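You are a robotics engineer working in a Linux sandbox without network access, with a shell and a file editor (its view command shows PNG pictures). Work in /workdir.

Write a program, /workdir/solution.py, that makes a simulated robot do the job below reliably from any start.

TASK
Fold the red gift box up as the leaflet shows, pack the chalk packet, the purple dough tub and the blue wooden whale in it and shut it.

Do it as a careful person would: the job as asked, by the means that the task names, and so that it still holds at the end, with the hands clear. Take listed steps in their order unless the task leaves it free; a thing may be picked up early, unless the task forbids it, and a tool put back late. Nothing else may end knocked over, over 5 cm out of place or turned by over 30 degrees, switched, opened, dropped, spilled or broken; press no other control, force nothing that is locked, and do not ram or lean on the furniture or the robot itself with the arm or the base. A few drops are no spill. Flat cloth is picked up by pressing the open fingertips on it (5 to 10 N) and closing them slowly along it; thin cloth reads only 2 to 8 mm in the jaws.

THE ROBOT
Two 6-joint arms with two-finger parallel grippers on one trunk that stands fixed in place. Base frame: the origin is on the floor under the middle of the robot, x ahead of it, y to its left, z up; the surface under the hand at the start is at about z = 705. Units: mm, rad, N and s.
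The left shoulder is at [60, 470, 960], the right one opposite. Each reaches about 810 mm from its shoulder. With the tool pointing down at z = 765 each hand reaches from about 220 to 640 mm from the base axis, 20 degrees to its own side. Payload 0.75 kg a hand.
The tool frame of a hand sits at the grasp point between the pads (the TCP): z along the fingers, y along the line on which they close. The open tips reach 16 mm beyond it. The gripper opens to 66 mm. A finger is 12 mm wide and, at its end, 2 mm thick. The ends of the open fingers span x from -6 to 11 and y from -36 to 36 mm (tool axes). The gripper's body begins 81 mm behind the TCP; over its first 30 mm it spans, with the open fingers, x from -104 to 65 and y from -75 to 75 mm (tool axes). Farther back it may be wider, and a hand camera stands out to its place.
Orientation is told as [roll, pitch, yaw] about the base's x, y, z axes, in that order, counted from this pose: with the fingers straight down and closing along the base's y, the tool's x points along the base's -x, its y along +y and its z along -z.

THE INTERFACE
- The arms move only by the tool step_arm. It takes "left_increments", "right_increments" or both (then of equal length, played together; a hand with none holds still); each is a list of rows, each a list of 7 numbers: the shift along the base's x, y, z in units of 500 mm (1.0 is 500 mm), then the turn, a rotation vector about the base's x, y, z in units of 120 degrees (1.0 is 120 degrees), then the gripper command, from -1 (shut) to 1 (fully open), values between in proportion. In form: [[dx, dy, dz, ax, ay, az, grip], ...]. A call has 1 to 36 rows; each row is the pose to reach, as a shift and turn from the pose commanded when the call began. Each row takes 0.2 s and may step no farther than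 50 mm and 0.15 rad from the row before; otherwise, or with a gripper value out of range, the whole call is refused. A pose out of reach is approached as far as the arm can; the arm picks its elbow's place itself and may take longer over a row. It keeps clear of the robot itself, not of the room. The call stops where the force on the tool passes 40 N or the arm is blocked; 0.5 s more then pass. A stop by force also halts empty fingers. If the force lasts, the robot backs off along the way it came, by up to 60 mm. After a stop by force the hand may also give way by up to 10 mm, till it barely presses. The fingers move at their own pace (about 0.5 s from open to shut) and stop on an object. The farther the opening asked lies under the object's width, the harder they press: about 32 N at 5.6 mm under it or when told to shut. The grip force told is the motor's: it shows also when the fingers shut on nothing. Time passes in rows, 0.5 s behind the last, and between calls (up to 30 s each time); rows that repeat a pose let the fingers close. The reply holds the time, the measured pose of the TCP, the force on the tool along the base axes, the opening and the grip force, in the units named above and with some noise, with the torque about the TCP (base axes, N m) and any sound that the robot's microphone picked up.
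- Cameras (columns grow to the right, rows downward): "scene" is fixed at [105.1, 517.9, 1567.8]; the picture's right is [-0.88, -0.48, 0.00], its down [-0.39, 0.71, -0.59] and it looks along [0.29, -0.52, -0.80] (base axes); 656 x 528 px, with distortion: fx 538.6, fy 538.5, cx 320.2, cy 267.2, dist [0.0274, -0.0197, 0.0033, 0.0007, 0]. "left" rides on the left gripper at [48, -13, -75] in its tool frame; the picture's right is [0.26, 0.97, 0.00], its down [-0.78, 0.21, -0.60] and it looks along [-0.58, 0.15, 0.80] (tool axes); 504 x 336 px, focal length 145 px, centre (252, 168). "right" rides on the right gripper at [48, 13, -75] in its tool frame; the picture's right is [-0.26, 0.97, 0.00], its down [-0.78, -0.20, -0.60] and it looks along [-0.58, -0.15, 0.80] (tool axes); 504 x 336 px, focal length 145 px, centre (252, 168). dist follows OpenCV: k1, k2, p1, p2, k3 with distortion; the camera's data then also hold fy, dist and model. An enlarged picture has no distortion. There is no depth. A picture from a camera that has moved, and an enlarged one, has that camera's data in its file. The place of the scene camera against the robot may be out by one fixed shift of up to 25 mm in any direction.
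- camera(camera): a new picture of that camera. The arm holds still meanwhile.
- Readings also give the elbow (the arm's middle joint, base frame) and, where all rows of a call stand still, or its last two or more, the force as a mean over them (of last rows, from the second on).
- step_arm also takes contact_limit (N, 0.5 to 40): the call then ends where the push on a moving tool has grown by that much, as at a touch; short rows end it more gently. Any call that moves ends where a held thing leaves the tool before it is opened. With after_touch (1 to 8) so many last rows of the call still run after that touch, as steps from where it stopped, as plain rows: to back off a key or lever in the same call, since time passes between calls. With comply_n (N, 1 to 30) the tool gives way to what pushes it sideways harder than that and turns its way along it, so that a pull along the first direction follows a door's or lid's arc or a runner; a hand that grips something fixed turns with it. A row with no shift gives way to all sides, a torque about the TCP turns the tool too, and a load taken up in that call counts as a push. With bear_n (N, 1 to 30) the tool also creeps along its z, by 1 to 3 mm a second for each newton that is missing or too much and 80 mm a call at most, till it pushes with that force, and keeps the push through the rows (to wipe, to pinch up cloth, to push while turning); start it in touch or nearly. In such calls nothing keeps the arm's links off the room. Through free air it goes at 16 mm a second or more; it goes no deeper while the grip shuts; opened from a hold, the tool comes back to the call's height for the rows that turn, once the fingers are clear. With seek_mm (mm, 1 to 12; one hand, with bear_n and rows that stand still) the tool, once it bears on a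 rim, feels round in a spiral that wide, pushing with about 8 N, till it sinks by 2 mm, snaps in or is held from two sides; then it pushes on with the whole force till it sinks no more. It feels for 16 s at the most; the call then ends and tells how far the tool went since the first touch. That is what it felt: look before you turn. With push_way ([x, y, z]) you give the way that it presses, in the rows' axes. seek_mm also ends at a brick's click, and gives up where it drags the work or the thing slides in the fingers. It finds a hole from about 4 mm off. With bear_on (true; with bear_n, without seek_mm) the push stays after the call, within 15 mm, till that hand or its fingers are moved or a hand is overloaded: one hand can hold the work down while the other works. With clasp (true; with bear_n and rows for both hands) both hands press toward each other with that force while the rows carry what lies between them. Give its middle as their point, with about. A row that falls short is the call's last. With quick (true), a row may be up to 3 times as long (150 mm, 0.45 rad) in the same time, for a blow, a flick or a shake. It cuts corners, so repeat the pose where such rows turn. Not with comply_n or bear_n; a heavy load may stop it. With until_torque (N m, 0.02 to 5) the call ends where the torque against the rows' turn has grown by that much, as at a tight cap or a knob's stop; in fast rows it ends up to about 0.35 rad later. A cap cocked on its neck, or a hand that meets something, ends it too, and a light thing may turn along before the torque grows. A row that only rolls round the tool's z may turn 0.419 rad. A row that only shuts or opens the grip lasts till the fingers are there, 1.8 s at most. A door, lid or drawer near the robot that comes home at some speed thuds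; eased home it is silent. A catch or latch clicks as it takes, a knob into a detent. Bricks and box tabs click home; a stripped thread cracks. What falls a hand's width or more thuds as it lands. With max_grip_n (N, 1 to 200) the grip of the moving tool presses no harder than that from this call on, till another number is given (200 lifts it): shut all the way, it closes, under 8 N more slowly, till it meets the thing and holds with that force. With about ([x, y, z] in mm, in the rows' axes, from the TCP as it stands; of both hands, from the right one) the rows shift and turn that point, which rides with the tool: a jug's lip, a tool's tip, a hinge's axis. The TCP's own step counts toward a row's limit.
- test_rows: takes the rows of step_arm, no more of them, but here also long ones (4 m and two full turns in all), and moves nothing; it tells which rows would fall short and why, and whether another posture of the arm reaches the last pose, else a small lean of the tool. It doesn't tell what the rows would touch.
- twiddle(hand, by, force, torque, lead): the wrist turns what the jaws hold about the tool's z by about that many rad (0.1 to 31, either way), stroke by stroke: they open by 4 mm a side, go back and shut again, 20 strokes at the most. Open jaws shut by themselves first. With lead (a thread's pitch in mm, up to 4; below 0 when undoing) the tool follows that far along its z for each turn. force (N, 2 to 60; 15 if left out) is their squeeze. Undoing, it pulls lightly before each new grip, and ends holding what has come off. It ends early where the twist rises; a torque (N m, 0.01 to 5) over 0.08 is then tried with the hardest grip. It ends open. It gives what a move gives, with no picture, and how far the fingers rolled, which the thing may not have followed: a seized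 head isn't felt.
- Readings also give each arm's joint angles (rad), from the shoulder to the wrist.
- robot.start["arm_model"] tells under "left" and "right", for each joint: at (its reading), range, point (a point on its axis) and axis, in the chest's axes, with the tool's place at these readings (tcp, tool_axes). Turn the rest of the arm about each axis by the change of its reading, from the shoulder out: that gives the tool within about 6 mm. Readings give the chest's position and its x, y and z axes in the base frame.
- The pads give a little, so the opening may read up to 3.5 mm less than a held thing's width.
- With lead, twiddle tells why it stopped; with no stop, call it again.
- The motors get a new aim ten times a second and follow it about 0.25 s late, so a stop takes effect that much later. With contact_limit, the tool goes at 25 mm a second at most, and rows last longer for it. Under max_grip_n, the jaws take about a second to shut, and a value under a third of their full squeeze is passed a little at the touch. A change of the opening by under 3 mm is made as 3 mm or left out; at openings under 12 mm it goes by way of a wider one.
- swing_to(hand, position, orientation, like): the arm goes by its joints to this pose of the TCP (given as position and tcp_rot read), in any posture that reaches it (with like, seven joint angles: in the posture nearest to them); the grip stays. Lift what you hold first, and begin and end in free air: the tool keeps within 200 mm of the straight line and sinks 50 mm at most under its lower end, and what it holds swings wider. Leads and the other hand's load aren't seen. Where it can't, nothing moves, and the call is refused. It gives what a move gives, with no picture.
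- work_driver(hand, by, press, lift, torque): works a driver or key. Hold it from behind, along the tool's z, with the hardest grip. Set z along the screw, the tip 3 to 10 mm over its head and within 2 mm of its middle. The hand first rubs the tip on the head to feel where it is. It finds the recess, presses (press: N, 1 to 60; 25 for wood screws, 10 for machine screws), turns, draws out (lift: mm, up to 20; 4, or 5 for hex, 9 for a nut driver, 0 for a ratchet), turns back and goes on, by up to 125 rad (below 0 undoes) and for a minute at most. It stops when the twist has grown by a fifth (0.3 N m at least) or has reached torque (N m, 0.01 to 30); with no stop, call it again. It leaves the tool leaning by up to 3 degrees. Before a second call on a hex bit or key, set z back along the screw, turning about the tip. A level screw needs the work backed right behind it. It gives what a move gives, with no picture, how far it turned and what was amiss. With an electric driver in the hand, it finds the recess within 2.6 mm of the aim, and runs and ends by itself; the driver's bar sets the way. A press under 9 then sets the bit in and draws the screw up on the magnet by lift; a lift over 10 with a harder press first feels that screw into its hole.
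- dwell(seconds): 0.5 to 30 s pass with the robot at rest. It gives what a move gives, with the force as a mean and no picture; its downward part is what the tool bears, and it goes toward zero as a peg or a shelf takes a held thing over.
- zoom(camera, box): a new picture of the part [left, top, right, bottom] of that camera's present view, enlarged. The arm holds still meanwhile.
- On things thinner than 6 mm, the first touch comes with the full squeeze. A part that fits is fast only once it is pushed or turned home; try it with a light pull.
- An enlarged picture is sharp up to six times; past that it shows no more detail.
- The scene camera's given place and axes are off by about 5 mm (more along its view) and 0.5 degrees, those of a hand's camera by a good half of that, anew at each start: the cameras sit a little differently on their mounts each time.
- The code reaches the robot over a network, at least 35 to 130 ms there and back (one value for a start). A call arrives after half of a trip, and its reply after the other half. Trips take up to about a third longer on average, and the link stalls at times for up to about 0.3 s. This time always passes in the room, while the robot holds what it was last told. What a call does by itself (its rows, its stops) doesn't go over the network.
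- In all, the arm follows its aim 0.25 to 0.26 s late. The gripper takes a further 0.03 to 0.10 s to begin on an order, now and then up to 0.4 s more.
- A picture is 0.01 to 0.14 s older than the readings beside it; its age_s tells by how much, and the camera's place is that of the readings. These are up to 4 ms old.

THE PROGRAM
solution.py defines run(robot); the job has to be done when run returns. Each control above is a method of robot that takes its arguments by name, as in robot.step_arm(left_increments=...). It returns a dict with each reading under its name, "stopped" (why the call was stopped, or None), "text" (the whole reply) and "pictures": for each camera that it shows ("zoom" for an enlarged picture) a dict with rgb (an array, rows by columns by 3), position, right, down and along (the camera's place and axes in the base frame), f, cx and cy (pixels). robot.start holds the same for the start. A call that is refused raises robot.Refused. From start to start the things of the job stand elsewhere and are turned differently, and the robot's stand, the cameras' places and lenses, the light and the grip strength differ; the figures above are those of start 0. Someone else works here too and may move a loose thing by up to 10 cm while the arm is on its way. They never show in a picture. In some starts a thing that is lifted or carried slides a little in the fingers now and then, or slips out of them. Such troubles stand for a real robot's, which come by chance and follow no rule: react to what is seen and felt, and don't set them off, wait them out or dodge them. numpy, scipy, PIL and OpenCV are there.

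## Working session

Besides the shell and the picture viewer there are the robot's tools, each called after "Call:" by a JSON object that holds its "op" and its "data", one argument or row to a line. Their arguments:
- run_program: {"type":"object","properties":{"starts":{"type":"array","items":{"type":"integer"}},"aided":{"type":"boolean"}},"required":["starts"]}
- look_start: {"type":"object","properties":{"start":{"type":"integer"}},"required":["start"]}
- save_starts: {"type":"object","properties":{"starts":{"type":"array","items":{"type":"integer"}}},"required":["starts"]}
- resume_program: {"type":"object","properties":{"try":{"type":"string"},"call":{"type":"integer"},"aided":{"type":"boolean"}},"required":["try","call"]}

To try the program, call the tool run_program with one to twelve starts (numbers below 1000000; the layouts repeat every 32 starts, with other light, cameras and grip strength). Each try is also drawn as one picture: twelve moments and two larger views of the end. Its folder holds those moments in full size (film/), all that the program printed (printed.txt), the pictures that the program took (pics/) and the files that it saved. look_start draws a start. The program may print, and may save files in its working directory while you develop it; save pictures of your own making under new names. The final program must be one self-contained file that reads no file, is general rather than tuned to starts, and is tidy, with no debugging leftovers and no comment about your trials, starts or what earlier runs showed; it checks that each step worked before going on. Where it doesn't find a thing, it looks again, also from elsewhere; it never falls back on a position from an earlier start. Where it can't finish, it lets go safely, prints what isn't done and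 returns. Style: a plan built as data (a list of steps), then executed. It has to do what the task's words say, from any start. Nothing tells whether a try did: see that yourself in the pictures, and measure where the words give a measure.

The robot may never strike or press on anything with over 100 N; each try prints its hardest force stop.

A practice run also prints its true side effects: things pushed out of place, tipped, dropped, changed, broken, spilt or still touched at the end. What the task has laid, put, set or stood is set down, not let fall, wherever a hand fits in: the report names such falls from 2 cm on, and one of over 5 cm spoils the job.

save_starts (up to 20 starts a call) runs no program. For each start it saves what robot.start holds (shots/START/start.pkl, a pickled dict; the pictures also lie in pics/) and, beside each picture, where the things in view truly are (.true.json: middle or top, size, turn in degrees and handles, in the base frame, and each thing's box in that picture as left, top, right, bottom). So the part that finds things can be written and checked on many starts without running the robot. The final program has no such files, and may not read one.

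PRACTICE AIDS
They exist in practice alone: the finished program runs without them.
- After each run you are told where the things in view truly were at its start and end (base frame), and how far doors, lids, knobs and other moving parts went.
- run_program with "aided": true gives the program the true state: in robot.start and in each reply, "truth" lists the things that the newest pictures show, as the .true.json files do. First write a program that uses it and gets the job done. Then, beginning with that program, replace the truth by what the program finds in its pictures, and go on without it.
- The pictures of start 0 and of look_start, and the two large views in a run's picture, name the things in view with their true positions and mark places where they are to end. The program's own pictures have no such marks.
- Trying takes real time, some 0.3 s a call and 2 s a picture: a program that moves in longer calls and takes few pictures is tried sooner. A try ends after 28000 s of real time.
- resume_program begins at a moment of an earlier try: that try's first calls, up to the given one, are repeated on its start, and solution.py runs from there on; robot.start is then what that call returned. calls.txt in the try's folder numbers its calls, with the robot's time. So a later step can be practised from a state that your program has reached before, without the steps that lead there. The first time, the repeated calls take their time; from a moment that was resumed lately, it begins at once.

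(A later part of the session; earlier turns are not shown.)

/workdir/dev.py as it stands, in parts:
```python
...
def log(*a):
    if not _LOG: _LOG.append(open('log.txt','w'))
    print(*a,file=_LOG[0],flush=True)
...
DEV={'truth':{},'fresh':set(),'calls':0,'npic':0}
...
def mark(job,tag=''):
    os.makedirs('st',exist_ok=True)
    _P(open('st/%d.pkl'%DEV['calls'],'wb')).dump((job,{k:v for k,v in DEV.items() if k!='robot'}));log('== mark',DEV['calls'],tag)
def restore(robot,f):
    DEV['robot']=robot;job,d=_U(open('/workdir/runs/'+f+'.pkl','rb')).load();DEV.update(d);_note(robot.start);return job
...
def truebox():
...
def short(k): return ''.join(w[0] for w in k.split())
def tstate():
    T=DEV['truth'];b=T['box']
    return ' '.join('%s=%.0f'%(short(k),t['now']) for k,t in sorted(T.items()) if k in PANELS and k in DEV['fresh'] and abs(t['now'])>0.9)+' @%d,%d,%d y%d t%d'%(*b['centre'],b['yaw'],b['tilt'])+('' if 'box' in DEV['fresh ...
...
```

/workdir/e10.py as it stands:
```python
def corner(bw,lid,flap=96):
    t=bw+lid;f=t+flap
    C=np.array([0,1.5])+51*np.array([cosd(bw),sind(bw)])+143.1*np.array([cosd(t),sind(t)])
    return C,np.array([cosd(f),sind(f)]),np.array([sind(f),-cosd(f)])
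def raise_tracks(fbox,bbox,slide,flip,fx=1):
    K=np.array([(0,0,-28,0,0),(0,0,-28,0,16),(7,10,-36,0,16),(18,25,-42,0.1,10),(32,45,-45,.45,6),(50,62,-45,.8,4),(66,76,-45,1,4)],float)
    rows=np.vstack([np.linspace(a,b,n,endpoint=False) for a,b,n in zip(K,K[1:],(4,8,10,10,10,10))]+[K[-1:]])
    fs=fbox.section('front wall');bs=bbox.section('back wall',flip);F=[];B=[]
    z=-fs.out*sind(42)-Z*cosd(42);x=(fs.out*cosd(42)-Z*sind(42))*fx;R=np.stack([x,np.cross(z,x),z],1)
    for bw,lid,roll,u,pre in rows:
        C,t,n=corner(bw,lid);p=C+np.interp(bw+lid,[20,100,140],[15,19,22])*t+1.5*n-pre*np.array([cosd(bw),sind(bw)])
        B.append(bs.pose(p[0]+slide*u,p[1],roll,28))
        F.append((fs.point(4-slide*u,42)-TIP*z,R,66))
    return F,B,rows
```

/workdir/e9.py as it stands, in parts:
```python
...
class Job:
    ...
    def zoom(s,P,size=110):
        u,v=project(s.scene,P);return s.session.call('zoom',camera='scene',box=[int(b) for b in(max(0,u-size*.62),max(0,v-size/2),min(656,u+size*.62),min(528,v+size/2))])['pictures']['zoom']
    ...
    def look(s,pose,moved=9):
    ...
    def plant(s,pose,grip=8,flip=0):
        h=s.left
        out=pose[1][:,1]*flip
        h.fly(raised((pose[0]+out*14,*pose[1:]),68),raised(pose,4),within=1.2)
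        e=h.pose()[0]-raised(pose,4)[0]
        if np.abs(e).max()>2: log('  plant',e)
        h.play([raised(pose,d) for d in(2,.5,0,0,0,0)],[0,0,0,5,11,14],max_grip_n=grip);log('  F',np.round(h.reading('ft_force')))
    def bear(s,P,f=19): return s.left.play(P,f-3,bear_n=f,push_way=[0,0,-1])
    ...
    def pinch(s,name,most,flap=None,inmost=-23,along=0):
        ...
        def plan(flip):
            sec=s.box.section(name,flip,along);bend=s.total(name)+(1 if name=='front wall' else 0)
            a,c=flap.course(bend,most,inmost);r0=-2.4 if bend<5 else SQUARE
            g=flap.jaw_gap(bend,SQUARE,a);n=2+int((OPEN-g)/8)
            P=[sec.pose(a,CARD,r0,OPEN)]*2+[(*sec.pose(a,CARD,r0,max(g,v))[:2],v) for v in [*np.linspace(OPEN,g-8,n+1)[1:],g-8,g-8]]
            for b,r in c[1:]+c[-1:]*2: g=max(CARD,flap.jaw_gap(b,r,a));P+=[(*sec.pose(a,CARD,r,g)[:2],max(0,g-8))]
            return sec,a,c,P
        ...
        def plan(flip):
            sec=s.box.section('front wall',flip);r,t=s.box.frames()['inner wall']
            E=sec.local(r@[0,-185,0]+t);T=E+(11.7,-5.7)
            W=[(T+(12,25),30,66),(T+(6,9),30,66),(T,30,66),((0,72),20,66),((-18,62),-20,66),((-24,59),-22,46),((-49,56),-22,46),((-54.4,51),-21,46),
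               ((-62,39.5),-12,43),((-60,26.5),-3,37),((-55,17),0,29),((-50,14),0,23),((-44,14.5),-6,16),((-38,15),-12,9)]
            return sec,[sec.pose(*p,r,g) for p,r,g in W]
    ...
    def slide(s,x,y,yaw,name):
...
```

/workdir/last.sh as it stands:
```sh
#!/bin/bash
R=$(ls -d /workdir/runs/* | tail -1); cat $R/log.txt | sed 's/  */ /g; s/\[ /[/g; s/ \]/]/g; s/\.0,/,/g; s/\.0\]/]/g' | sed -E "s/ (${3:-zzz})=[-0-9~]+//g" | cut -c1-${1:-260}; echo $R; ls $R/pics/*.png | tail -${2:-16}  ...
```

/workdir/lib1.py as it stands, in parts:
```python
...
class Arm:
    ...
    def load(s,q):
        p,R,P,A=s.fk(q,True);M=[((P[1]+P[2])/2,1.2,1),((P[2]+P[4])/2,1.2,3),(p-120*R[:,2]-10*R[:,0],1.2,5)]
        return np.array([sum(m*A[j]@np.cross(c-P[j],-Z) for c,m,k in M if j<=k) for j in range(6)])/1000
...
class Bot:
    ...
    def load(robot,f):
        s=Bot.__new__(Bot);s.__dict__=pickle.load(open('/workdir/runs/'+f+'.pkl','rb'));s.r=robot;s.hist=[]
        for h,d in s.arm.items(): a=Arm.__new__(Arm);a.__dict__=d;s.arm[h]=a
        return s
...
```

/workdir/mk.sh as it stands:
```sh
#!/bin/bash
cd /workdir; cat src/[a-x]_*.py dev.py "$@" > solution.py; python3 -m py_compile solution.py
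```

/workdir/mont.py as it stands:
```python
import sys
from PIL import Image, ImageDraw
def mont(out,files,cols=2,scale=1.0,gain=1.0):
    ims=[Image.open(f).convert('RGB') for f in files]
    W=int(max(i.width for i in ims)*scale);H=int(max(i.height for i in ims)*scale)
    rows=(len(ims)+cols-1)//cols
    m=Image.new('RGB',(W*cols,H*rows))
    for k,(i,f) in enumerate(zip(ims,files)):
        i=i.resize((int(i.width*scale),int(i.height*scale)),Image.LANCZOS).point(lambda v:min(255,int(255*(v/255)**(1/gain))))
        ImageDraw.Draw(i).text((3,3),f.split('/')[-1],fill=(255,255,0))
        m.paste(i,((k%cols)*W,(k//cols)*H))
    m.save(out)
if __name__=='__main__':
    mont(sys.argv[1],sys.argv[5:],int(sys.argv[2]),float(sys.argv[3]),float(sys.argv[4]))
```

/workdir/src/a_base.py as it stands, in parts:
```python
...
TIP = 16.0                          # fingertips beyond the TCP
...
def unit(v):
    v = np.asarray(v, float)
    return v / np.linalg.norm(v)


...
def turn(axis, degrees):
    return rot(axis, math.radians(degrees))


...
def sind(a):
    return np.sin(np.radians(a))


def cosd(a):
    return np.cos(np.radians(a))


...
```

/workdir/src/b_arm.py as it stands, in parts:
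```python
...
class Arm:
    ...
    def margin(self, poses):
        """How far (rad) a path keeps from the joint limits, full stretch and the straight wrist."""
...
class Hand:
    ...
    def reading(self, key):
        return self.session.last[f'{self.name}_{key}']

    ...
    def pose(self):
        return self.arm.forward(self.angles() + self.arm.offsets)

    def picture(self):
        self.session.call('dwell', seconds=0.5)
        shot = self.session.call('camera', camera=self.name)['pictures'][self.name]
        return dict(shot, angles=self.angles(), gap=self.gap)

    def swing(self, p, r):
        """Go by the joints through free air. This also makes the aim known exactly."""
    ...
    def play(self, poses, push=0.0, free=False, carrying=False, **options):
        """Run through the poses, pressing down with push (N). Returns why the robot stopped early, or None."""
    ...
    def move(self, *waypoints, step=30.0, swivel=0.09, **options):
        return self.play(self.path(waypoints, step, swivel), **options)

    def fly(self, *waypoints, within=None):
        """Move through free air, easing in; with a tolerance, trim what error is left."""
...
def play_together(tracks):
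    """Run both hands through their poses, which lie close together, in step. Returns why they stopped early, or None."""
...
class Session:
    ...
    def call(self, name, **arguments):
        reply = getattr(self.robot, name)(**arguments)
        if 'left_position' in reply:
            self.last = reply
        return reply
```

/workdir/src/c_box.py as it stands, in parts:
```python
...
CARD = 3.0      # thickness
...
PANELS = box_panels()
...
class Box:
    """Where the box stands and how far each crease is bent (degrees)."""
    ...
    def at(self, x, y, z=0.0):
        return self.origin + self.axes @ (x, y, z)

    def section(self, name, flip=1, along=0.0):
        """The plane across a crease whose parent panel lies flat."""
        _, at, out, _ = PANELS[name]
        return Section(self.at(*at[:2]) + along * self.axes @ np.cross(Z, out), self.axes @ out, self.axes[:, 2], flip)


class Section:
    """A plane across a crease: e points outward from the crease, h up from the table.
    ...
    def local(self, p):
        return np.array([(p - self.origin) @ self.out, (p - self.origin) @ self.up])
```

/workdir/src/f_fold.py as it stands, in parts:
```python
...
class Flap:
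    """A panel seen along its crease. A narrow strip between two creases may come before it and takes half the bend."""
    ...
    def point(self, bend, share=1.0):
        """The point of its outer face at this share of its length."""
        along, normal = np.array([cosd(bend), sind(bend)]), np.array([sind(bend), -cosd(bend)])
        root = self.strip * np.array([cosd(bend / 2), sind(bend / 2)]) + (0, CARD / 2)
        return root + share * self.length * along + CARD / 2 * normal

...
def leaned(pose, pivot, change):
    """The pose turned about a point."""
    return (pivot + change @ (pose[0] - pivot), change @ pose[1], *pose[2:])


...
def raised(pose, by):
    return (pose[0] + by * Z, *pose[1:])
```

Call:
{"op": "resume_program", "data": {
  "try": "051_start21",
  "call": 428,
  "aided": true
}}

```text
start 21: the program ran to its end; ended at 998 s after 22 calls; force stops 0; side effects: gift tray was pushed out of place; gift box front is still touched; picture: runs/053_start21/film.png
truly, at the start (base frame, mm): red gift box middle [464.0, 389.0, 706.0], turned 176.0 degrees; chalk packet middle [569.0, -102.0, 720.0], turned -81.0 degrees; red gift box inside top [464.0, 388.0, 708.0], turned 176.0 degrees; purple dough tub middle [484.0, -118.0, 725.0], turned -86.0 degrees; blue wooden whale middle [400.0, -109.0, 720.0], turned -94.0 degrees; tray of presents middle [483.0, -108.0, 712.0], turned -86.0 degrees; red gift box lid middle [451.0, 191.0, 706.0], turned to 0.0 degrees (shut 90.0, open 0.0); red gift box right lid wing middle [344.0, 195.0, 706.0], turned to 0.0 degrees (shut 90.0, open 0.0); red gift box back wall middle [457.0, 287.0, 706.0], turned to -0.0 degrees (shut 90.0, open 0.0); red gift box lid flap middle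 [444.0, 98.0, 706.0], turned to 0.0 degrees (shut 90.0, open 0.0); red gift box right back ear middle [341.0, 296.0, 706.0], turned to 0.0 degrees (shut 90.0, open 0.0); red gift box left lid wing middle [557.0, 180.0, 706.0], turned to 0.0 degrees (shut 90.0, open 0.0); red gift box left back ear middle [574.0, 280.0, 706.0], turned to 0.0 degrees (shut 90.0, open 0.0); red gift box right side middle [348.0, 397.0, 706.0], turned to 0.0 degrees (shut 90.0, open 0.0); middle birch drawer middle [481.0, -178.0, 591.0], slid to 0.0 (shut 0.0, open 304.0); blue cylinder block middle [708.0, -93.0, 724.0], turned -73.0 degrees
truly, at the end (base frame, mm): red gift box middle [378.0, 154.0, 709.0], turned -173.0 degrees; chalk packet middle [577.0, -171.0, 720.0], turned -77.0 degrees; red gift box inside top [378.0, 152.0, 710.0], turned -173.0 degrees; blue wooden whale middle [409.0, -189.0, 720.0], turned -91.0 degrees; red gift box wall top middle [369.0, 226.0, 761.0], turned to 90.3 degrees (shut 90.0, open 0.0); red gift box left front ear middle [431.0, 234.0, 736.0], turned to 89.6 degrees (shut 90.0, open 0.0); red gift box front wall middle [368.0, 230.0, 736.0], turned to 89.5 degrees (shut 90.0, open 0.0); red gift box inner wall middle [369.0, 223.0, 736.0], turned to 88.9 degrees (shut 90.0, open 0.0); red gift box left side middle [469.0, 165.0, 734.0], turned to 89.2 degrees (shut 90.0, open 0.0); red gift box left back ear middle [453.0, 78.0, 732.0], turned to 67.8 degrees (shut 90.0, open 0.0); red gift box right side middle [287.0, 142.0, 734.0], turned to 89.2 degrees (shut 90.0, open 0.0); red gift box right back ear middle [324.0, 66.0, 732.0], turned to 75.2 degrees (shut 90.0, open 0.0); red gift box back wall middle [391.0, 53.0, 707.0], turned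 to 1.5 degrees (shut 90.0, open 0.0); left birch drawer middle [481.0, 244.0, 591.0], slid to 0.0 (shut 0.0, open 304.0); red gift box lid middle [403.0, -44.0, 707.0], turned to 0.0 degrees (shut 90.0, open 0.0); red gift box left lid wing middle [491.0, -36.0, 726.0], turned to 85.4 degrees (shut 90.0, open 0.0)
truly, parts that move: red gift box lid turns from 90 (shut) to 0 (open) degrees: 0 at the start, 0 to 1.9 on the way, 0 at the end; red gift box right lid wing turns from 90 (shut) to 0 (open) degrees: 0 at the start, 0 to 70.7 on the way, 70.7 at the end; red gift box back wall turns from 90 (shut) to 0 (open) degrees: -0 at the start, -0.2 to 1.5 on the way, 1.5 at the end; red gift box lid flap turns from 90 (shut) to 0 (open) degrees: 0 at the start, 0 to 118.7 on the way, 96.5 at the end; red gift box right back ear turns from 90 (shut) to 0 (open) degrees: 0 at the start, 0 to 75.2 on the way, 75.2 at the end; red gift box left lid wing turns from 90 (shut) to 0 (open) degrees: 0 at the start, 0 to 85.5 on the way, 85.4 at the end; red gift box left back ear turns from 90 (shut) to 0 (open) degrees: 0 at the start, 0 to 67.8 on the way, 67.8 at the end; red gift box right side turns from 90 (shut) to 0 (open) degrees: 0 at the start, 0 to 89.2 on the way, 89.2 at the end
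```

```bash
cd /workdir; ./last.sh 260 16 'lfe|rfe|ls|rs|wt|iw|fw'; python3 mont.py v/m.png 3 0.7 0.7 $(ls -d runs/*|tail -1)/pics/*zoom.png
```

```text
F 0.5608939975165526 [2.8 2.7 2.1 1.9 2.3 3.1 3.5 2.3 0.5]
0.6982758620689655 [0.3 -0.2 5.6] [-2.1 -0.2 1.5]
[-4.7 0.7 -1.9]
fw=89 llw=86 lf=96 rlw=71 @399,286,707 y-179 t0
== mark 436 ready
438 [0. 0. -28. 0. 16.] [-0. 1.5 -1.1] [5.1 -8.6 0.4] [-6. -14. 11.] llw=86 l=2 lf=119 rlw=71 @404,292,713 y-179 t4
440 [3.5 5. -32. 0. 16.] [-0.8 0.9 -0.3] [1.6 -8.6 -9.] [4. 2. -2.] llw=86 l=2 lf=118 rlw=71 @403,290,708 y-179 t1
442 [7. 10. -36. 0. 16.] [-0.3 -0.5 -0.7] [-0.3 -5.6 -8.2] [2. 3. -3.] llw=86 lf=97 rlw=71 @402,288,707 y-179 t0
444 [18. 25. -42. 0.1 10.] [-0.4 -0.6 -0.6] [-3.1 -1.6 -6.5] [1. 2. -1.] llw=85 lf=96 rlw=71 @402,274,706 y-179 t0
446 [32. 45. -45. 0.5 6.] [-0.6 1.7 -0.9] [-2.6 -0.9 -3.9] [-3. -3. 0.] bw=1 lbe=68 llw=85 rbe=75 @385,229,708 y-175 t1
448 [50. 62. -45. 0.8 4.] [-0.2 2.4 -1.6] [-1.4 -0.7 -3.4] [-3. -4. 0.] bw=1 lbe=68 rbe=75 @378,181,708 y-174 t1
 call 449 step_arm None ['right hand out of reach, approached as far as the arm can: row 10 (row 10: joint 2 at its end (1 is at the shoulder); short by 7.0 mm and 0.0 rad)']
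450 [66. 76. -45. 1. 4.] [-0.4 2.3 -1.7] [-2.4 -5.1 2.5] [-3. -5. 0.] bw=2 lbe=68 rbe=75 @378,154,709 y-173 t1
== mark 450 raised
/workdir/runs/053_start21
499_right 505_right 507_zoom 509_zoom 511_zoom 513_zoom 515_zoom 517_zoom 519_zoom 521_zoom 
```

View /workdir/v/m.png

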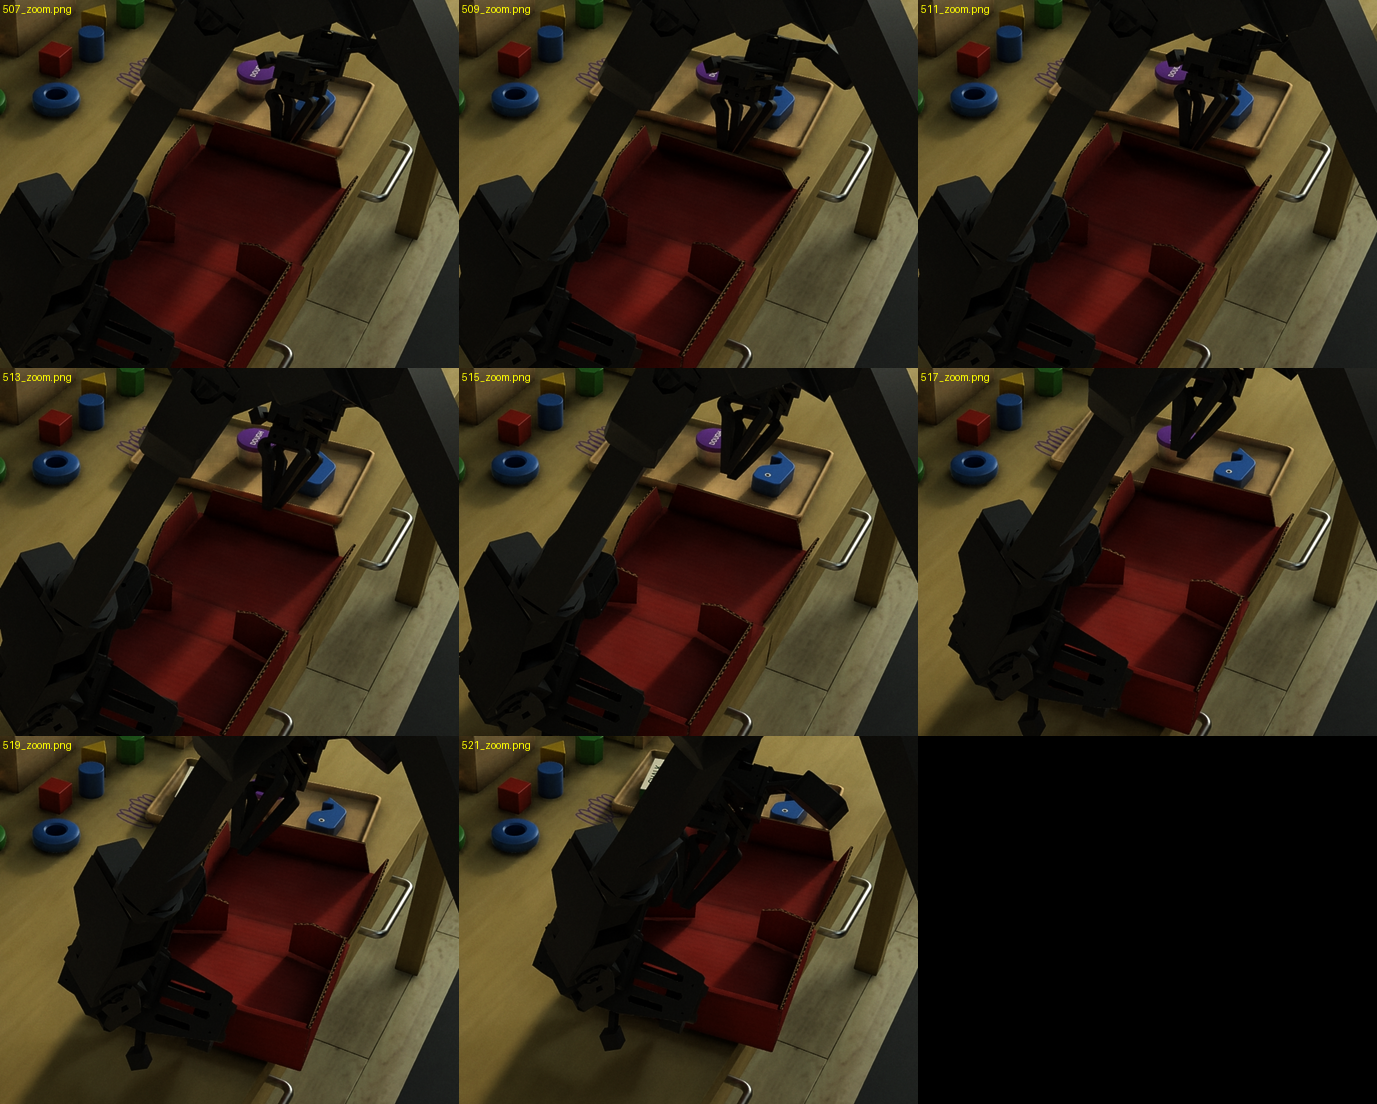

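```bash
cd /workdir; cat > r.py <<'E'
def piv(): return ' '.join('%s%s'%(short(k),np.array(DEV['truth'][k]['pivot'],int)) for k in('front wall','back wall','lid','lid flap') if k in DEV['fresh'])
def run(robot):
    s=restore(robot,'053_start21/st/436');L,R=s.left,s.right
    flip=1;S=130
    F,B,rows=raise_tracks(s.box,s.rbox,S,flip);sec=s.rbox.section('back wall',flip)
    P=s.box.at(0,140,70)
    def st():
        R.picture();a=piv();t=tstate();s.zoom(P,220);p,r=R.pose();tip=p+TIP*r[:,2];y=r[:,1]*R.gap/2
        log(DEV['calls'],L.pose()[0]-L.goal[0],R.pose()[0]-R.goal[0],sec.local(tip-y),sec.local(tip+y),np.round(R.reading('ft_force')),tstate(),piv(),'|',a)
    st()
    for a,b in((0,1),(1,3),(3,5),(5,7),(7,9)):
        play_together({L:F[a:b]+F[b-1:b],R:B[a:b]+B[b-1:b]});st()
E
./mk.sh e9.py e10.py r.py
```

```text
(no output)
```

Call:
{"op": "resume_program", "data": {
  "try": "053_start21",
  "call": 436,
  "aided": true
}}

```text
start 21: the program ran to its end; ended at 995 s after 23 calls; force stops 0; side effects: gift box front is still touched; gift box flap is still touched; picture: runs/054_start21/film.png
truly, at the start (base frame, mm): red gift box middle [464.0, 389.0, 706.0], turned 176.0 degrees; chalk packet middle [569.0, -102.0, 720.0], turned -81.0 degrees; red gift box inside top [464.0, 388.0, 708.0], turned 176.0 degrees; purple dough tub middle [484.0, -118.0, 725.0], turned -86.0 degrees; blue wooden whale middle [400.0, -109.0, 720.0], turned -94.0 degrees; tray of presents middle [483.0, -108.0, 712.0], turned -86.0 degrees; red gift box lid middle [451.0, 191.0, 706.0], turned to 0.0 degrees (shut 90.0, open 0.0); red gift box right lid wing middle [344.0, 195.0, 706.0], turned to 0.0 degrees (shut 90.0, open 0.0); red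 gift box back wall middle [457.0, 287.0, 706.0], turned to -0.0 degrees (shut 90.0, open 0.0); red gift box lid flap middle [444.0, 98.0, 706.0], turned to 0.0 degrees (shut 90.0, open 0.0); red gift box right back ear middle [341.0, 296.0, 706.0], turned to 0.0 degrees (shut 90.0, open 0.0); red gift box left lid wing middle [557.0, 180.0, 706.0], turned to 0.0 degrees (shut 90.0, open 0.0); red gift box left back ear middle [574.0, 280.0, 706.0], turned to 0.0 degrees (shut 90.0, open 0.0); red gift box right side middle [348.0, 397.0, 706.0], turned to 0.0 degrees (shut 90.0, open 0.0); middle birch drawer middle [481.0, -178.0, 591.0], slid to 0.0 (shut 0.0, open 304.0); blue cylinder block middle [708.0, -93.0, 724.0], turned -73.0 degrees
truly, at the end (base frame, mm): red gift box middle [401.0, 290.0, 708.0], turned -179.0 degrees; red gift box inside top [401.0, 288.0, 709.0], turned -179.0 degrees; purple dough tub middle [484.0, -118.0, 725.0], turned -86.0 degrees; blue wooden whale middle [400.0, -109.0, 720.0], turned -94.0 degrees; red gift box wall top middle [400.0, 362.0, 760.0], turned to 90.3 degrees (shut 90.0, open 0.0); red gift box lid flap middle [406.0, 30.0, 727.0], turned to 118.4 degrees (shut 90.0, open 0.0); red gift box front wall middle [400.0, 366.0, 735.0], turned to 89.5 degrees (shut 90.0, open 0.0); red gift box inner wall middle [400.0, 359.0, 735.0], turned to 88.9 degrees (shut 90.0, open 0.0); red gift box left front ear middle [462.0, 364.0, 735.0], turned to 89.6 degrees (shut 90.0, open 0.0); red gift box lid middle [405.0, 91.0, 708.0], turned to 1.0 degrees (shut 90.0, open 0.0); red gift box right lid wing middle [311.0, 86.0, 726.0], turned to 70.7 degrees (shut 90.0, open 0.0); red gift box left lid wing middle [493.0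, 89.0, 727.0], turned to 85.4 degrees (shut 90.0, open 0.0); red gift box right side middle [309.0, 288.0, 734.0], turned to 89.2 degrees (shut 90.0, open 0.0); red gift box left side middle [493.0, 291.0, 734.0], turned to 89.2 degrees (shut 90.0, open 0.0); tray of presents middle [483.0, -108.0, 712.0], turned -86.0 degrees; red gift box back wall middle [403.0, 188.0, 706.0], turned to 1.1 degrees (shut 90.0, open 0.0)
truly, parts that move: red gift box lid turns from 90 (shut) to 0 (open) degrees: 0 at the start, 0 to 1.1 on the way, 1 at the end; red gift box right lid wing turns from 90 (shut) to 0 (open) degrees: 0 at the start, 0 to 70.7 on the way, 70.7 at the end; red gift box back wall turns from 90 (shut) to 0 (open) degrees: -0 at the start, -0.2 to 1.1 on the way, 1.1 at the end; red gift box lid flap turns from 90 (shut) to 0 (open) degrees: 0 at the start, 0 to 118.7 on the way, 118.4 at the end; red gift box right back ear turns from 90 (shut) to 0 (open) degrees: 0 at the start, 0 to 75.2 on the way, 75.2 at the end; red gift box left lid wing turns from 90 (shut) to 0 (open) degrees: 0 at the start, 0 to 85.5 on the way, 85.4 at the end; red gift box left back ear turns from 90 (shut) to 0 (open) degrees: 0 at the start, 0 to 67.8 on the way, 67.8 at the end; red gift box right side turns from 90 (shut) to 0 (open) degrees: 0 at the start, 0 to 89.2 on the way, 89.2 at the end
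```

```bash
cd /workdir; ./last.sh 360 16 'lfe|rfe|ls|rs|wt|iw|fw|llw|rlw'; python3 mont.py v/m.png 3 1 0.7 $(ls $(ls -d runs/*|tail -1)/pics/*right.png | tail -6)
```

```text
439 [1.8 0.1 2.4] [-4.4 1. -2.1] [201. 17.3] [225.9 4.4] [-2. -1. 1.] lf=96 @399,286,707 y-179 t0 fw[398 363 706] l[401 158 706] lf[404 15 706] | fw[398 363 706] l[401 158 706] lf[404 15 706]
443 [-0.4 -0.5 -0.8] [-1.1 -2.6 0.2] [196.6 16.7] [221.4 3.7] [-4. -7. 5.] lf=97 @399,287,707 y-179 t0 fw[398 364 706] l[402 160 706] lf[405 17 706] | fw[398 364 706] l[402 160 706] lf[405 17 706]
447 [-0.6 2.9 -1.2] [1.7 -6.2 0.3] [192.3 16.7] [217.1 3.7] [-5. -9. 8.] lf=98 @401,291,707 y-179 t0 fw[399 368 708] l[404 164 706] lf[408 21 706] | fw[399 368 708] l[404 164 706] lf[408 21 707]
451 [0.1 2.8 -0.9] [4.9 -8.6 0.5] [186.8 16.9] [211.7 4.] [-5. -10. 9.] l=1 lf=114 @405,293,713 y-179 t4 fw[403 369 718] l[407 166 706] lf[411 23 706] | fw[403 369 718] l[407 166 706] lf[411 23 706]
455 [0.3 2.6 -0.3] [2.2 -9.6 -9.8] [186.4 18.] [210.6 4.5] [3. 1. -2.] lf=116 @403,293,711 y-179 t3 fw[401 369 716] l[405 165 706] lf[408 22 708] | fw[401 369 716] l[405 165 706] lf[408 22 708]
459 [0.6 1. -0.] [-0.1 -7.4 -7.8] [181.8 31.6] [205.4 17.2] [3. 2. -2.] l=1 lf=118 @401,290,708 y-179 t1 fw[400 366 709] l[403 162 706] lf[406 19 709] | fw[400 366 709] l[403 162 706] lf[406 19 709]
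/workdir/runs/054_start21
508_zoom 510_right 511_zoom 514_right 515_zoom 518_right 519_zoom 522_right 523_zoom 526_right 527_zoom 530_right 531_zoom 
```

View /workdir/v/m.png

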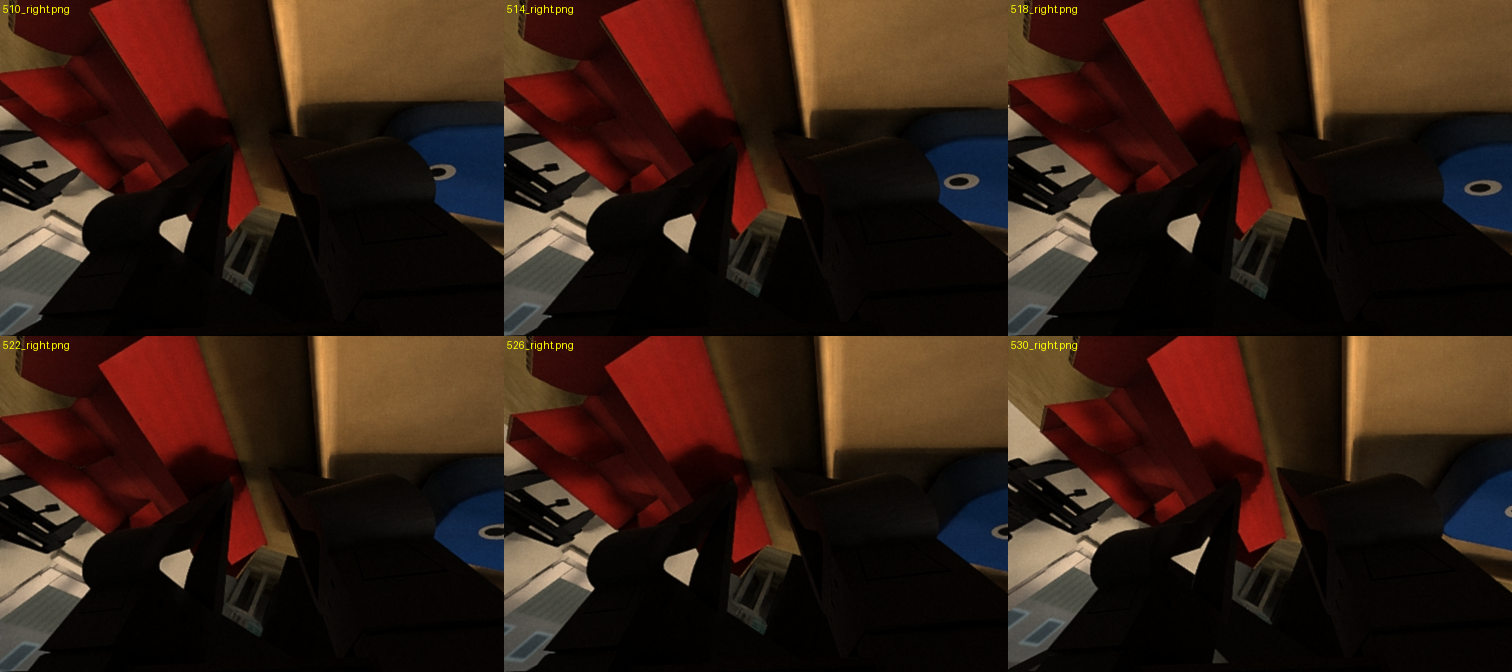

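```bash
cd /workdir; cat > e10.py <<'E'
def piv(): return ' '.join('%s%s'%(short(k),np.array(DEV['truth'][k]['pivot'],int)) for k in('front wall','back wall','lid','lid flap') if k in DEV['fresh'])
def lidpoint(bw,lid,d):
    t=bw+lid
    return np.array([0,1.5])+51*np.array([cosd(bw),sind(bw)])+d*np.array([cosd(t),sind(t)])+1.5*np.array([sind(t),-cosd(t)])
def raise_tracks(fbox,bbox,slide,flip,lean=62):
    fs=fbox.section('front wall',flip);bs=bbox.section('back wall');hold=fs.pose(-3.4,14,0,0,0)
    def F(tilt,u): p=leaned(hold,fs.point(1.5,0),turn(fbox.axes[:,0],tilt));return (p[0]-fs.out*u*slide,*p[1:])
    z=-bs.out*sind(lean)-Z*cosd(lean);x=bs.out*cosd(lean)-Z*sind(lean);R=np.stack([x,np.cross(z,x),z],1)
    def B(e,h,u): return (bs.point(e+u*slide,h)-TIP*z,R,40)
    K=np.array([(20,0,215,68),(20,0,160,68),(8,0,158,70),(-4,0,*lidpoint(23,12,118)),(-6,.15,*lidpoint(35,19,118)),(-6,.45,*lidpoint(50,28,118)),(-6,.75,*lidpoint(63,37,118)),(-6,1,*lidpoint(76,45,118))],float)
    rows=np.vstack([np.linspace(a,b,6,endpoint=False) for a,b in zip(K,K[1:])]+[K[-1:]])
    return hold,[F(t,u) for t,u,e,h in rows],[B(e,h,u) for t,u,e,h in rows],rows
E
cat > r.py <<'E'
def run(robot):
    o=restore(robot,'051_start21/st/428');s=restore(robot,'048_start21/st/392');L,R=s.left,s.right
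    R.arm.offsets,R.arm.mount,d=pickle.load(open('/workdir/rcal.pkl','rb'));R.arm.friction=L.arm.friction.copy()*1.3
    DEV.update(pics=0,grip=11,push=21,hold=30)
    for n in('right lid wing','left lid wing','right lid wing','left lid wing'):
        s.pinch(n,160,Flap(43),inmost=-30);L.picture();log(tstate());s.box.bends.update(truebox().bends)
    mark(s,'wings')
    s.slide(413,283,180,'right side');mark(s,'slid')
E
./mk.sh e9.py e10.py r.py; sed -i 's/^    o=restore(robot,.051_start21.st.428.);/    /' r.py; ./mk.sh e9.py e10.py r.py
```

```text
(no output)
```

Call:
{"op": "resume_program", "data": {
  "try": "048_start21",
  "call": 392,
  "aided": true
}}

```text
start 21: the program ran to its end; ended at 1151 s after 59 calls; force stops 0; side effects: none; picture: runs/055_start21/film.png
truly, at the start (base frame, mm): red gift box middle [464.0, 389.0, 706.0], turned 176.0 degrees; chalk packet middle [569.0, -102.0, 720.0], turned -81.0 degrees; red gift box inside top [464.0, 388.0, 708.0], turned 176.0 degrees; purple dough tub middle [484.0, -118.0, 725.0], turned -86.0 degrees; blue wooden whale middle [400.0, -109.0, 720.0], turned -94.0 degrees; tray of presents middle [483.0, -108.0, 712.0], turned -86.0 degrees; red gift box lid middle [451.0, 191.0, 706.0], turned to 0.0 degrees (shut 90.0, open 0.0); red gift box right lid wing middle [344.0, 195.0, 706.0], turned to 0.0 degrees (shut 90.0, open 0.0); red gift box back wall middle [457.0, 287.0, 706.0], turned to -0.0 degrees (shut 90.0, open 0.0); red gift box lid flap middle [444.0, 98.0, 706.0], turned to 0.0 degrees (shut 90.0, open 0.0); red gift box right back ear middle [341.0, 296.0, 706.0], turned to 0.0 degrees (shut 90.0, open 0.0); red gift box left lid wing middle [557.0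, 180.0, 706.0], turned to 0.0 degrees (shut 90.0, open 0.0); red gift box left back ear middle [574.0, 280.0, 706.0], turned to 0.0 degrees (shut 90.0, open 0.0); red gift box right side middle [348.0, 397.0, 706.0], turned to 0.0 degrees (shut 90.0, open 0.0); middle birch drawer middle [481.0, -178.0, 591.0], slid to 0.0 (shut 0.0, open 304.0); blue cylinder block middle [708.0, -93.0, 724.0], turned -73.0 degrees
truly, at the end (base frame, mm): red gift box middle [402.0, 283.0, 707.0], turned -180.0 degrees; chalk packet middle [569.0, -102.0, 720.0], turned -81.0 degrees; red gift box inside top [402.0, 281.0, 708.0], turned -180.0 degrees; purple dough tub middle [484.0, -118.0, 725.0], turned -86.0 degrees; blue wooden whale middle [400.0, -109.0, 720.0], turned -94.0 degrees; red gift box right side middle [310.0, 282.0, 732.0], turned to 89.2 degrees (shut 90.0, open 0.0); red gift box right front ear middle [338.0, 356.0, 732.0], turned to 89.6 degrees (shut 90.0, open 0.0); red gift box right back ear middle [338.0, 202.0, 733.0], turned to 75.1 degrees (shut 90.0, open 0.0); red gift box wall top middle [401.0, 356.0, 758.0], turned to 90.1 degrees (shut 90.0, open 0.0); red gift box inner wall middle [401.0, 352.0, 732.0], turned to 89.1 degrees (shut 90.0, open 0.0); red gift box front wall middle [401.0, 359.0, 732.0], turned to 89.4 degrees (shut 90.0, open 0.0); red gift box back wall middle [402.0, 180.0, 707.0], turned to -0.3 degrees (shut 90.0, open 0.0); red gift box left back ear middle [468.0, 199.0, 733.0], turned to 67.7 degrees (shut 90.0, open 0.0); red gift box left side middle [493.0, 283.0, 732.0], turned to 89.2 degrees (shut 90.0, open 0.0); red gift box right lid wing middle [319.0, 80.0, 726.0], turned to 98.0 degrees (shut 90.0, open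 0.0); red gift box lid middle [403.0, 83.0, 706.0], turned to 0.2 degrees (shut 90.0, open 0.0)
truly, parts that move: red gift box lid turns from 90 (shut) to 0 (open) degrees: 0 at the start, 0 to 0.2 on the way, 0.2 at the end; red gift box right lid wing turns from 90 (shut) to 0 (open) degrees: 0 at the start, 0 to 163.3 on the way, 98 at the end; red gift box back wall turns from 90 (shut) to 0 (open) degrees: -0 at the start, -0.6 to -0 on the way, -0.3 at the end; red gift box lid flap turns from 90 (shut) to 0 (open) degrees: 0 at the start, 0 to 96.5 on the way, 96.3 at the end; red gift box right back ear turns from 90 (shut) to 0 (open) degrees: 0 at the start, 0 to 75.2 on the way, 75.1 at the end; red gift box left lid wing turns from 90 (shut) to 0 (open) degrees: 0 at the start, 0 to 159.4 on the way, 95.7 at the end; red gift box left back ear turns from 90 (shut) to 0 (open) degrees: 0 at the start, 0 to 67.9 on the way, 67.7 at the end; red gift box right side turns from 90 (shut) to 0 (open) degrees: 0 at the start, 0 to 89.2 on the way, 89.2 at the end
```

```bash
cd /workdir; ./last.sh 200 2 'lfe|rfe|ls|rs|wt|iw|fw|lbe|rbe'| grep -Ev "^ (F|open)"
```

```text
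look 396 0.43 [14.7 5.9 -0.4] -0.2 rlw=71~1 llw=85~2 lf=98~10 | llw=86 lf=96 rlw=71 @399,384,707 y-173 t0
 pinch right lid wing -30 [160. 47.] margin 0.04
 pre t929 399 A [-29.4 3.7] B [-23.9 9.6] g 8.1 16.8 F [-3. 1. 22.] llw=86 lf=96 rlw=163 @399,384,707 y-173 t0
 end t959 400 A [-29.4 3.7] B [-24.2 9.4] g 7.8 16.5 F [-1. 1. 20.] llw=85 lf=96 rlw=163 @399,384,707 y-173 t0
lbe=68 llw=85 lf=96 rlw=98 @405,383,707 y-174 t0
look 408 0.56 [13.3 -0.7 -1.1] -0.0 rlw=100~2 llw=87~1 lf=99~1 | llw=85 lf=96 rlw=98 @405,383,707 y-174 t0
 pinch left lid wing -30 [160. 47.] margin 0.17
 pre t986 411 A [-23.8 7.] B [-18.3 13.] g 8.1 9.4 F [0. -0. 21.] llw=159 lf=96 rlw=98 @406,382,707 y-174 t0
 end t1016 412 A [-23.8 7.] B [-18.6 12.8] g 7.8 10.8 F [0. 1. 25.] llw=159 lf=96 rlw=98 @406,382,707 y-174 t0
lbe=68 llw=96 lf=96 rlw=98 @405,383,707 y-174 t0
look 420 0.49 [14.2 6.3 -0.1] -0.4 rlw=98~2 llw=100~2 lf=96~2 | llw=96 lf=96 rlw=98 @405,383,707 y-174 t0
 pinch right lid wing -30 [160. 44.] margin 0.07
 pre t1045 425 A [-29.5 4.2] B [-23. 10.4] g 9.0 8.9 F [-2. 2. 20.] llw=96 lf=96 rlw=160 @406,382,707 y-174 t0
 end t1075 426 A [-29.4 4.3] B [-23.2 10.4] g 8.7 10.9 F [-1. 1. 20.] llw=96 lf=96 rlw=160 @406,382,707 y-174 t0
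lbe=68 llw=96 lf=96 rlw=98 @408,382,707 y-174 t0
look 434 0.55 [8.8 -2.4 -2.9] 0.0 rlw=102~2 llw=96~1 lf=98~1 | llw=96 lf=96 rlw=98 @408,382,707 y-174 t0
 pinch left lid wing -30 [160. 44.] margin 0.16
 pre t1101 437 A [-25.3 4.7] B [-18.9 11.] g 9.0 10.1 F [-1. 2. 22.] llw=159 lf=96 rlw=98 @408,382,707 y-174 t0
 end t1132 438 A [-25.3 4.8] B [-19.1 10.9] g 8.7 9.5 F [0. 2. 23.] llw=159 lf=96 rlw=98 @408,382,707 y-174 t0
lbe=68 llw=96 lf=96 rlw=98 @406,383,707 y-174 t0
== mark 442 wings
look 446 0.52 [15.1 2.1 -1.7] -0.4 rlw=98~2 llw=96~10 lf=96~2 | llw=96 rlw=98 @406,383,707 y-174 t0
 slide margin 0.75
 gripped t1147 449 [327.6 372.7 728.9] g 2.5 8.6 F [2. 1. 0.] rlw=98 @406,383,707 y-174 t0
 slid t1149 450 [322.9 281.9 731.3] g 2.0 22.7 F [-2. 1. 1.] rlw=98 @402,283,708 y-180 t1
== mark 451 slid
/workdir/runs/055_start21
514_left 518_left 
```

```bash
cd /workdir; cat > r.py <<'E'
def run(robot):
    s=restore(robot,'055_start21/st/451');L,R=s.left,s.right;S=110
    s.box=Box([415,282,705],s.box.axes,s.box.bends);s.rbox=Box([412,281,705],s.box.axes,s.box.bends)
    flip=max((1,-1),key=lambda f:L.arm.margin(raise_tracks(s.box,s.rbox,S,f)[1]))
    hold,F,B,rows=raise_tracks(s.box,s.rbox,S,flip);log('F',L.arm.margin(F),np.array([R.arm.margin([b]) for b in B[::6]])*10)
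    fo=s.box.section('front wall').out;bo=-fo;P=s.box.at(0,100,70)
    L.swing(hold[0]+90*Z,hold[1]);L.fly((hold[0]+60*Z,hold[1],36),(hold[0],),within=1.5)
    L.move((None,None,0),(None,),(None,),max_grip_n=25);log(L.gap,L.squeeze)
    R.swing(B[0][0]+bo*20+110*Z,B[0][1]);R.fly((B[0][0]+bo*20+50*Z,B[0][1],40),(B[0][0]+bo*10,))
    L.play([(*leaned(hold,s.box.at(0,-78),turn(s.box.axes[:,0],t))[:2],0) for t in np.linspace(0,20,8)]+F[:1])
    s.zoom(P,260);log(tstate(),piv());mark(s,'ready')
    for a,b in((0,7),(7,19),(19,25),(25,31),(31,37),(37,43)):
        play_together({L:F[a:b]+F[b-1:b],R:B[a:b]+B[b-1:b]})
        s.zoom(P,260);log(DEV['calls'],rows[b-1],L.pose()[0]-F[b-1][0],R.pose()[0]-B[b-1][0],L.gap,tstate(),piv())
        if b==25 and DEV['truth']['back wall']['now']<10: return
    mark(s,'raised')
E
./mk.sh e9.py e10.py r.py
```

```text
(no output)
```

Call:
{"op": "resume_program", "data": {
  "try": "055_start21",
  "call": 451,
  "aided": true
}}

```text
start 21: the program ran to its end; ended at 1173 s after 15 calls; force stops 0; side effects: gift box front is still touched; gift box inner is still touched; gift box lid is still touched; picture: runs/056_start21/film.png
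truly, at the start (base frame, mm): red gift box middle [464.0, 389.0, 706.0], turned 176.0 degrees; chalk packet middle [569.0, -102.0, 720.0], turned -81.0 degrees; red gift box inside top [464.0, 388.0, 708.0], turned 176.0 degrees; purple dough tub middle [484.0, -118.0, 725.0], turned -86.0 degrees; blue wooden whale middle [400.0, -109.0, 720.0], turned -94.0 degrees; tray of presents middle [483.0, -108.0, 712.0], turned -86.0 degrees; red gift box lid middle [451.0, 191.0, 706.0], turned to 0.0 degrees (shut 90.0, open 0.0); red gift box right lid wing middle [344.0, 195.0, 706.0], turned to 0.0 degrees (shut 90.0, open 0.0); red gift box back wall middle [457.0, 287.0, 706.0], turned to -0.0 degrees (shut 90.0, open 0.0); red gift box lid flap middle [444.0, 98.0, 706.0], turned to 0.0 degrees (shut 90.0, open 0.0); red gift box right back ear middle [341.0, 296.0, 706.0], turned to 0.0 degrees (shut 90.0, open 0.0); red gift box left lid wing middle [557.0, 180.0, 706.0], turned to 0.0 degrees (shut 90.0, open 0.0); red gift box left back ear middle [574.0, 280.0, 706.0], turned to 0.0 degrees (shut 90.0, open 0.0); red gift box right side middle [348.0, 397.0, 706.0], turned to 0.0 degrees (shut 90.0, open 0.0); middle birch drawer middle [481.0, -178.0, 591.0], slid to 0.0 (shut 0.0, open 304.0); blue cylinder block middle [708.0, -93.0, 724.0], turned -73.0 degrees
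truly, at the end (base frame, mm): red gift box middle [402.0, 266.0, 707.0], turned -179.0 degrees; chalk packet middle [569.0, -102.0, 720.0], turned -81.0 degrees; red gift box inside top [402.0, 265.0, 708.0], turned -179.0 degrees; purple dough tub middle [484.0, -118.0, 725.0], turned -86.0 degrees; blue wooden whale middle [400.0, -109.0, 720.0], turned -94.0 degrees; red gift box front wall middle [401.0, 343.0, 733.0], turned to 90.5 degrees (shut 90.0, open 0.0); red gift box wall top middle [402.0, 339.0, 758.0], turned to 90.4 degrees (shut 90.0, open 0.0); red gift box lid flap middle [405.0, 83.0, 845.0], turned to 96.3 degrees (shut 90.0, open 0.0); red gift box lid middle [404.0, 102.0, 775.0], turned to 50.3 degrees (shut 90.0, open 0.0); red gift box right lid wing middle [320.0, 116.0, 788.0], turned to 98.1 degrees (shut 90.0, open 0.0); red gift box left lid wing middle [489.0, 117.0, 788.0], turned to 95.6 degrees (shut 90.0, open 0.0); red gift box left side middle [494.0, 267.0, 732.0], turned to 89.2 degrees (shut 90.0, open 0.0); red gift box right side middle [310.0, 265.0, 733.0], turned to 89.3 degrees (shut 90.0, open 0.0); red gift box back wall middle [403.0, 164.0, 710.0], turned to 8.2 degrees (shut 90.0, open 0.0); red gift box left back ear middle [468.0, 183.0, 732.0], turned to 68.1 degrees (shut 90.0, open 0.0); red gift box right back ear middle [339.0, 185.0, 733.0], turned to 75.1 degrees (shut 90.0, open 0.0)
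truly, parts that move: red gift box lid turns from 90 (shut) to 0 (open) degrees: 0 at the start, -0.3 to 50.3 on the way, 50.3 at the end; red gift box right lid wing turns from 90 (shut) to 0 (open) degrees: 0 at the start, 0 to 163.3 on the way, 98.1 at the end; red gift box back wall turns from 90 (shut) to 0 (open) degrees: -0 at the start, -1.3 to 8.2 on the way, 8.2 at the end; red gift box lid flap turns from 90 (shut) to 0 (open) degrees: 0 at the start, 0 to 96.5 on the way, 96.3 at the end; red gift box right back ear turns from 90 (shut) to 0 (open) degrees: 0 at the start, 0 to 75.2 on the way, 75.1 at the end; red gift box left lid wing turns from 90 (shut) to 0 (open) degrees: 0 at the start, 0 to 159.4 on the way, 95.6 at the end; red gift box left back ear turns from 90 (shut) to 0 (open) degrees: 0 at the start, 0 to 68.1 on the way, 68.1 at the end; red gift box right side turns from 90 (shut) to 0 (open) degrees: 0 at the start, 0 to 89.3 on the way, 89.3 at the end
```

```bash
cd /workdir; ./last.sh 260 1 'lfe|rfe|ls|rs|wt|iw|fw'; python3 mont.py v/m.png 4 0.55 0.7 $(ls -d runs/*|tail -1)/pics/*zoom.png
```

```text
F 0.5423466345437171 [3.7 3. 3. 3.2 3.7 3.9 3.6 2.7]
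8.4 22.8
fw=90 llw=96 lf=96 rbe=75 rlw=98 @400,290,732 y-180 t19 fw[400 362 707] l[401 169 773] lf[403 32 816]
== mark 460 ready
462 [20. 0. 160. 68.] [-0.3 0.6 0.] [-1.7 0.4 -2.9] 8.4 bw=-1 llw=96 lf=96 rbe=75 rlw=98 @401,290,732 y-179 t19 fw[400 362 707] bw[402 217 758] l[402 169 773] lf[404 33 817]
464 [-4. 0. 144.5 87.9] [-0.7 0.7 0.8] [-1. -2.4 -10.9] 8.7 bw=8 lbe=68 llw=96 l=29 lf=96 rbe=75 rlw=98 @400,282,708 y-179 t1 fw[399 359 707] bw[401 205 708] l[401 155 716] lf[403 41 802]
466 [-6. 0.1 112.3 125.3] [1.5 2.3 0.4] [1.5 -3.3 -11.3] 9.0 bw=8 lbe=68 llw=96 l=50 lf=96 rbe=75 rlw=98 @402,266,707 y-179 t0 fw[401 343 707] bw[403 190 707] l[403 139 714] lf[405 64 836]
/workdir/runs/056_start21
539_zoom 
```

View /workdir/v/m.png

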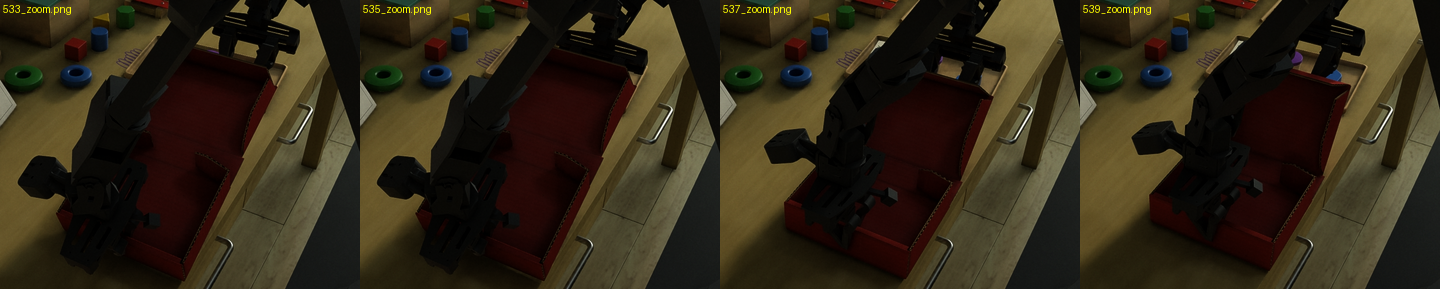

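```bash
cd /workdir; cat >> e10.py <<'E'
def tuck_poses(box,name,flip,last=118):
    side,_,out,_=PANELS[name];inward,ahead=-box.axes@PANELS[side][2],box.axes@out
    anchor=np.array([72.,25.]);foot=box.at(PANELS[side][1][0],PANELS[name][1][1],CARD)+anchor[0]*inward+anchor[1]*ahead
    tips=[40*np.array([sind(a),cosd(a)]) for a in np.linspace(22,last,14)]
    return [Section(foot,unit(u*inward+v*ahead),box.axes[:,2],flip).pose(0,0,5,math.hypot(u,v)) for u,v in tips-anchor]
def tuck(s,name,last):
    h=s.left;plan=lambda f:tuck_poses(s.box,name,f,last);flip=max((1,-1),key=lambda f:h.arm.margin(plan(f)))
    s.look(plan(flip)[0]);P=plan(flip);log(' tuck',name,'margin %.2f'%h.arm.margin(P))
    s.plant(P[0],30,0);s.bear([P[0]]*2+P+P[-1:]*2,16);s.zoom(P[-1][0],120);s.st('end');s.session.call('dwell',seconds=30)
    d=h.pose()[0]-P[-1][0]+4*Z;log(d)
    h.move((P[-1][0]+d,),(None,),*[(p[0]+d,*p[1:]) for p in P[:1:-1]],swivel=.12);h.move(raised(h.goal,70));s.zoom(P[-1][0],120);log(tstate())
E
cat > r.py <<'E'
def run(robot):
    s=restore(robot,'055_start21/st/451');L,R=s.left,s.right;S=110
    tuck(s,'right back ear',116);tuck(s,'left back ear',122);mark(s,'tucked')
E
./mk.sh e9.py e10.py r.py
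```

```text
(no output)
```

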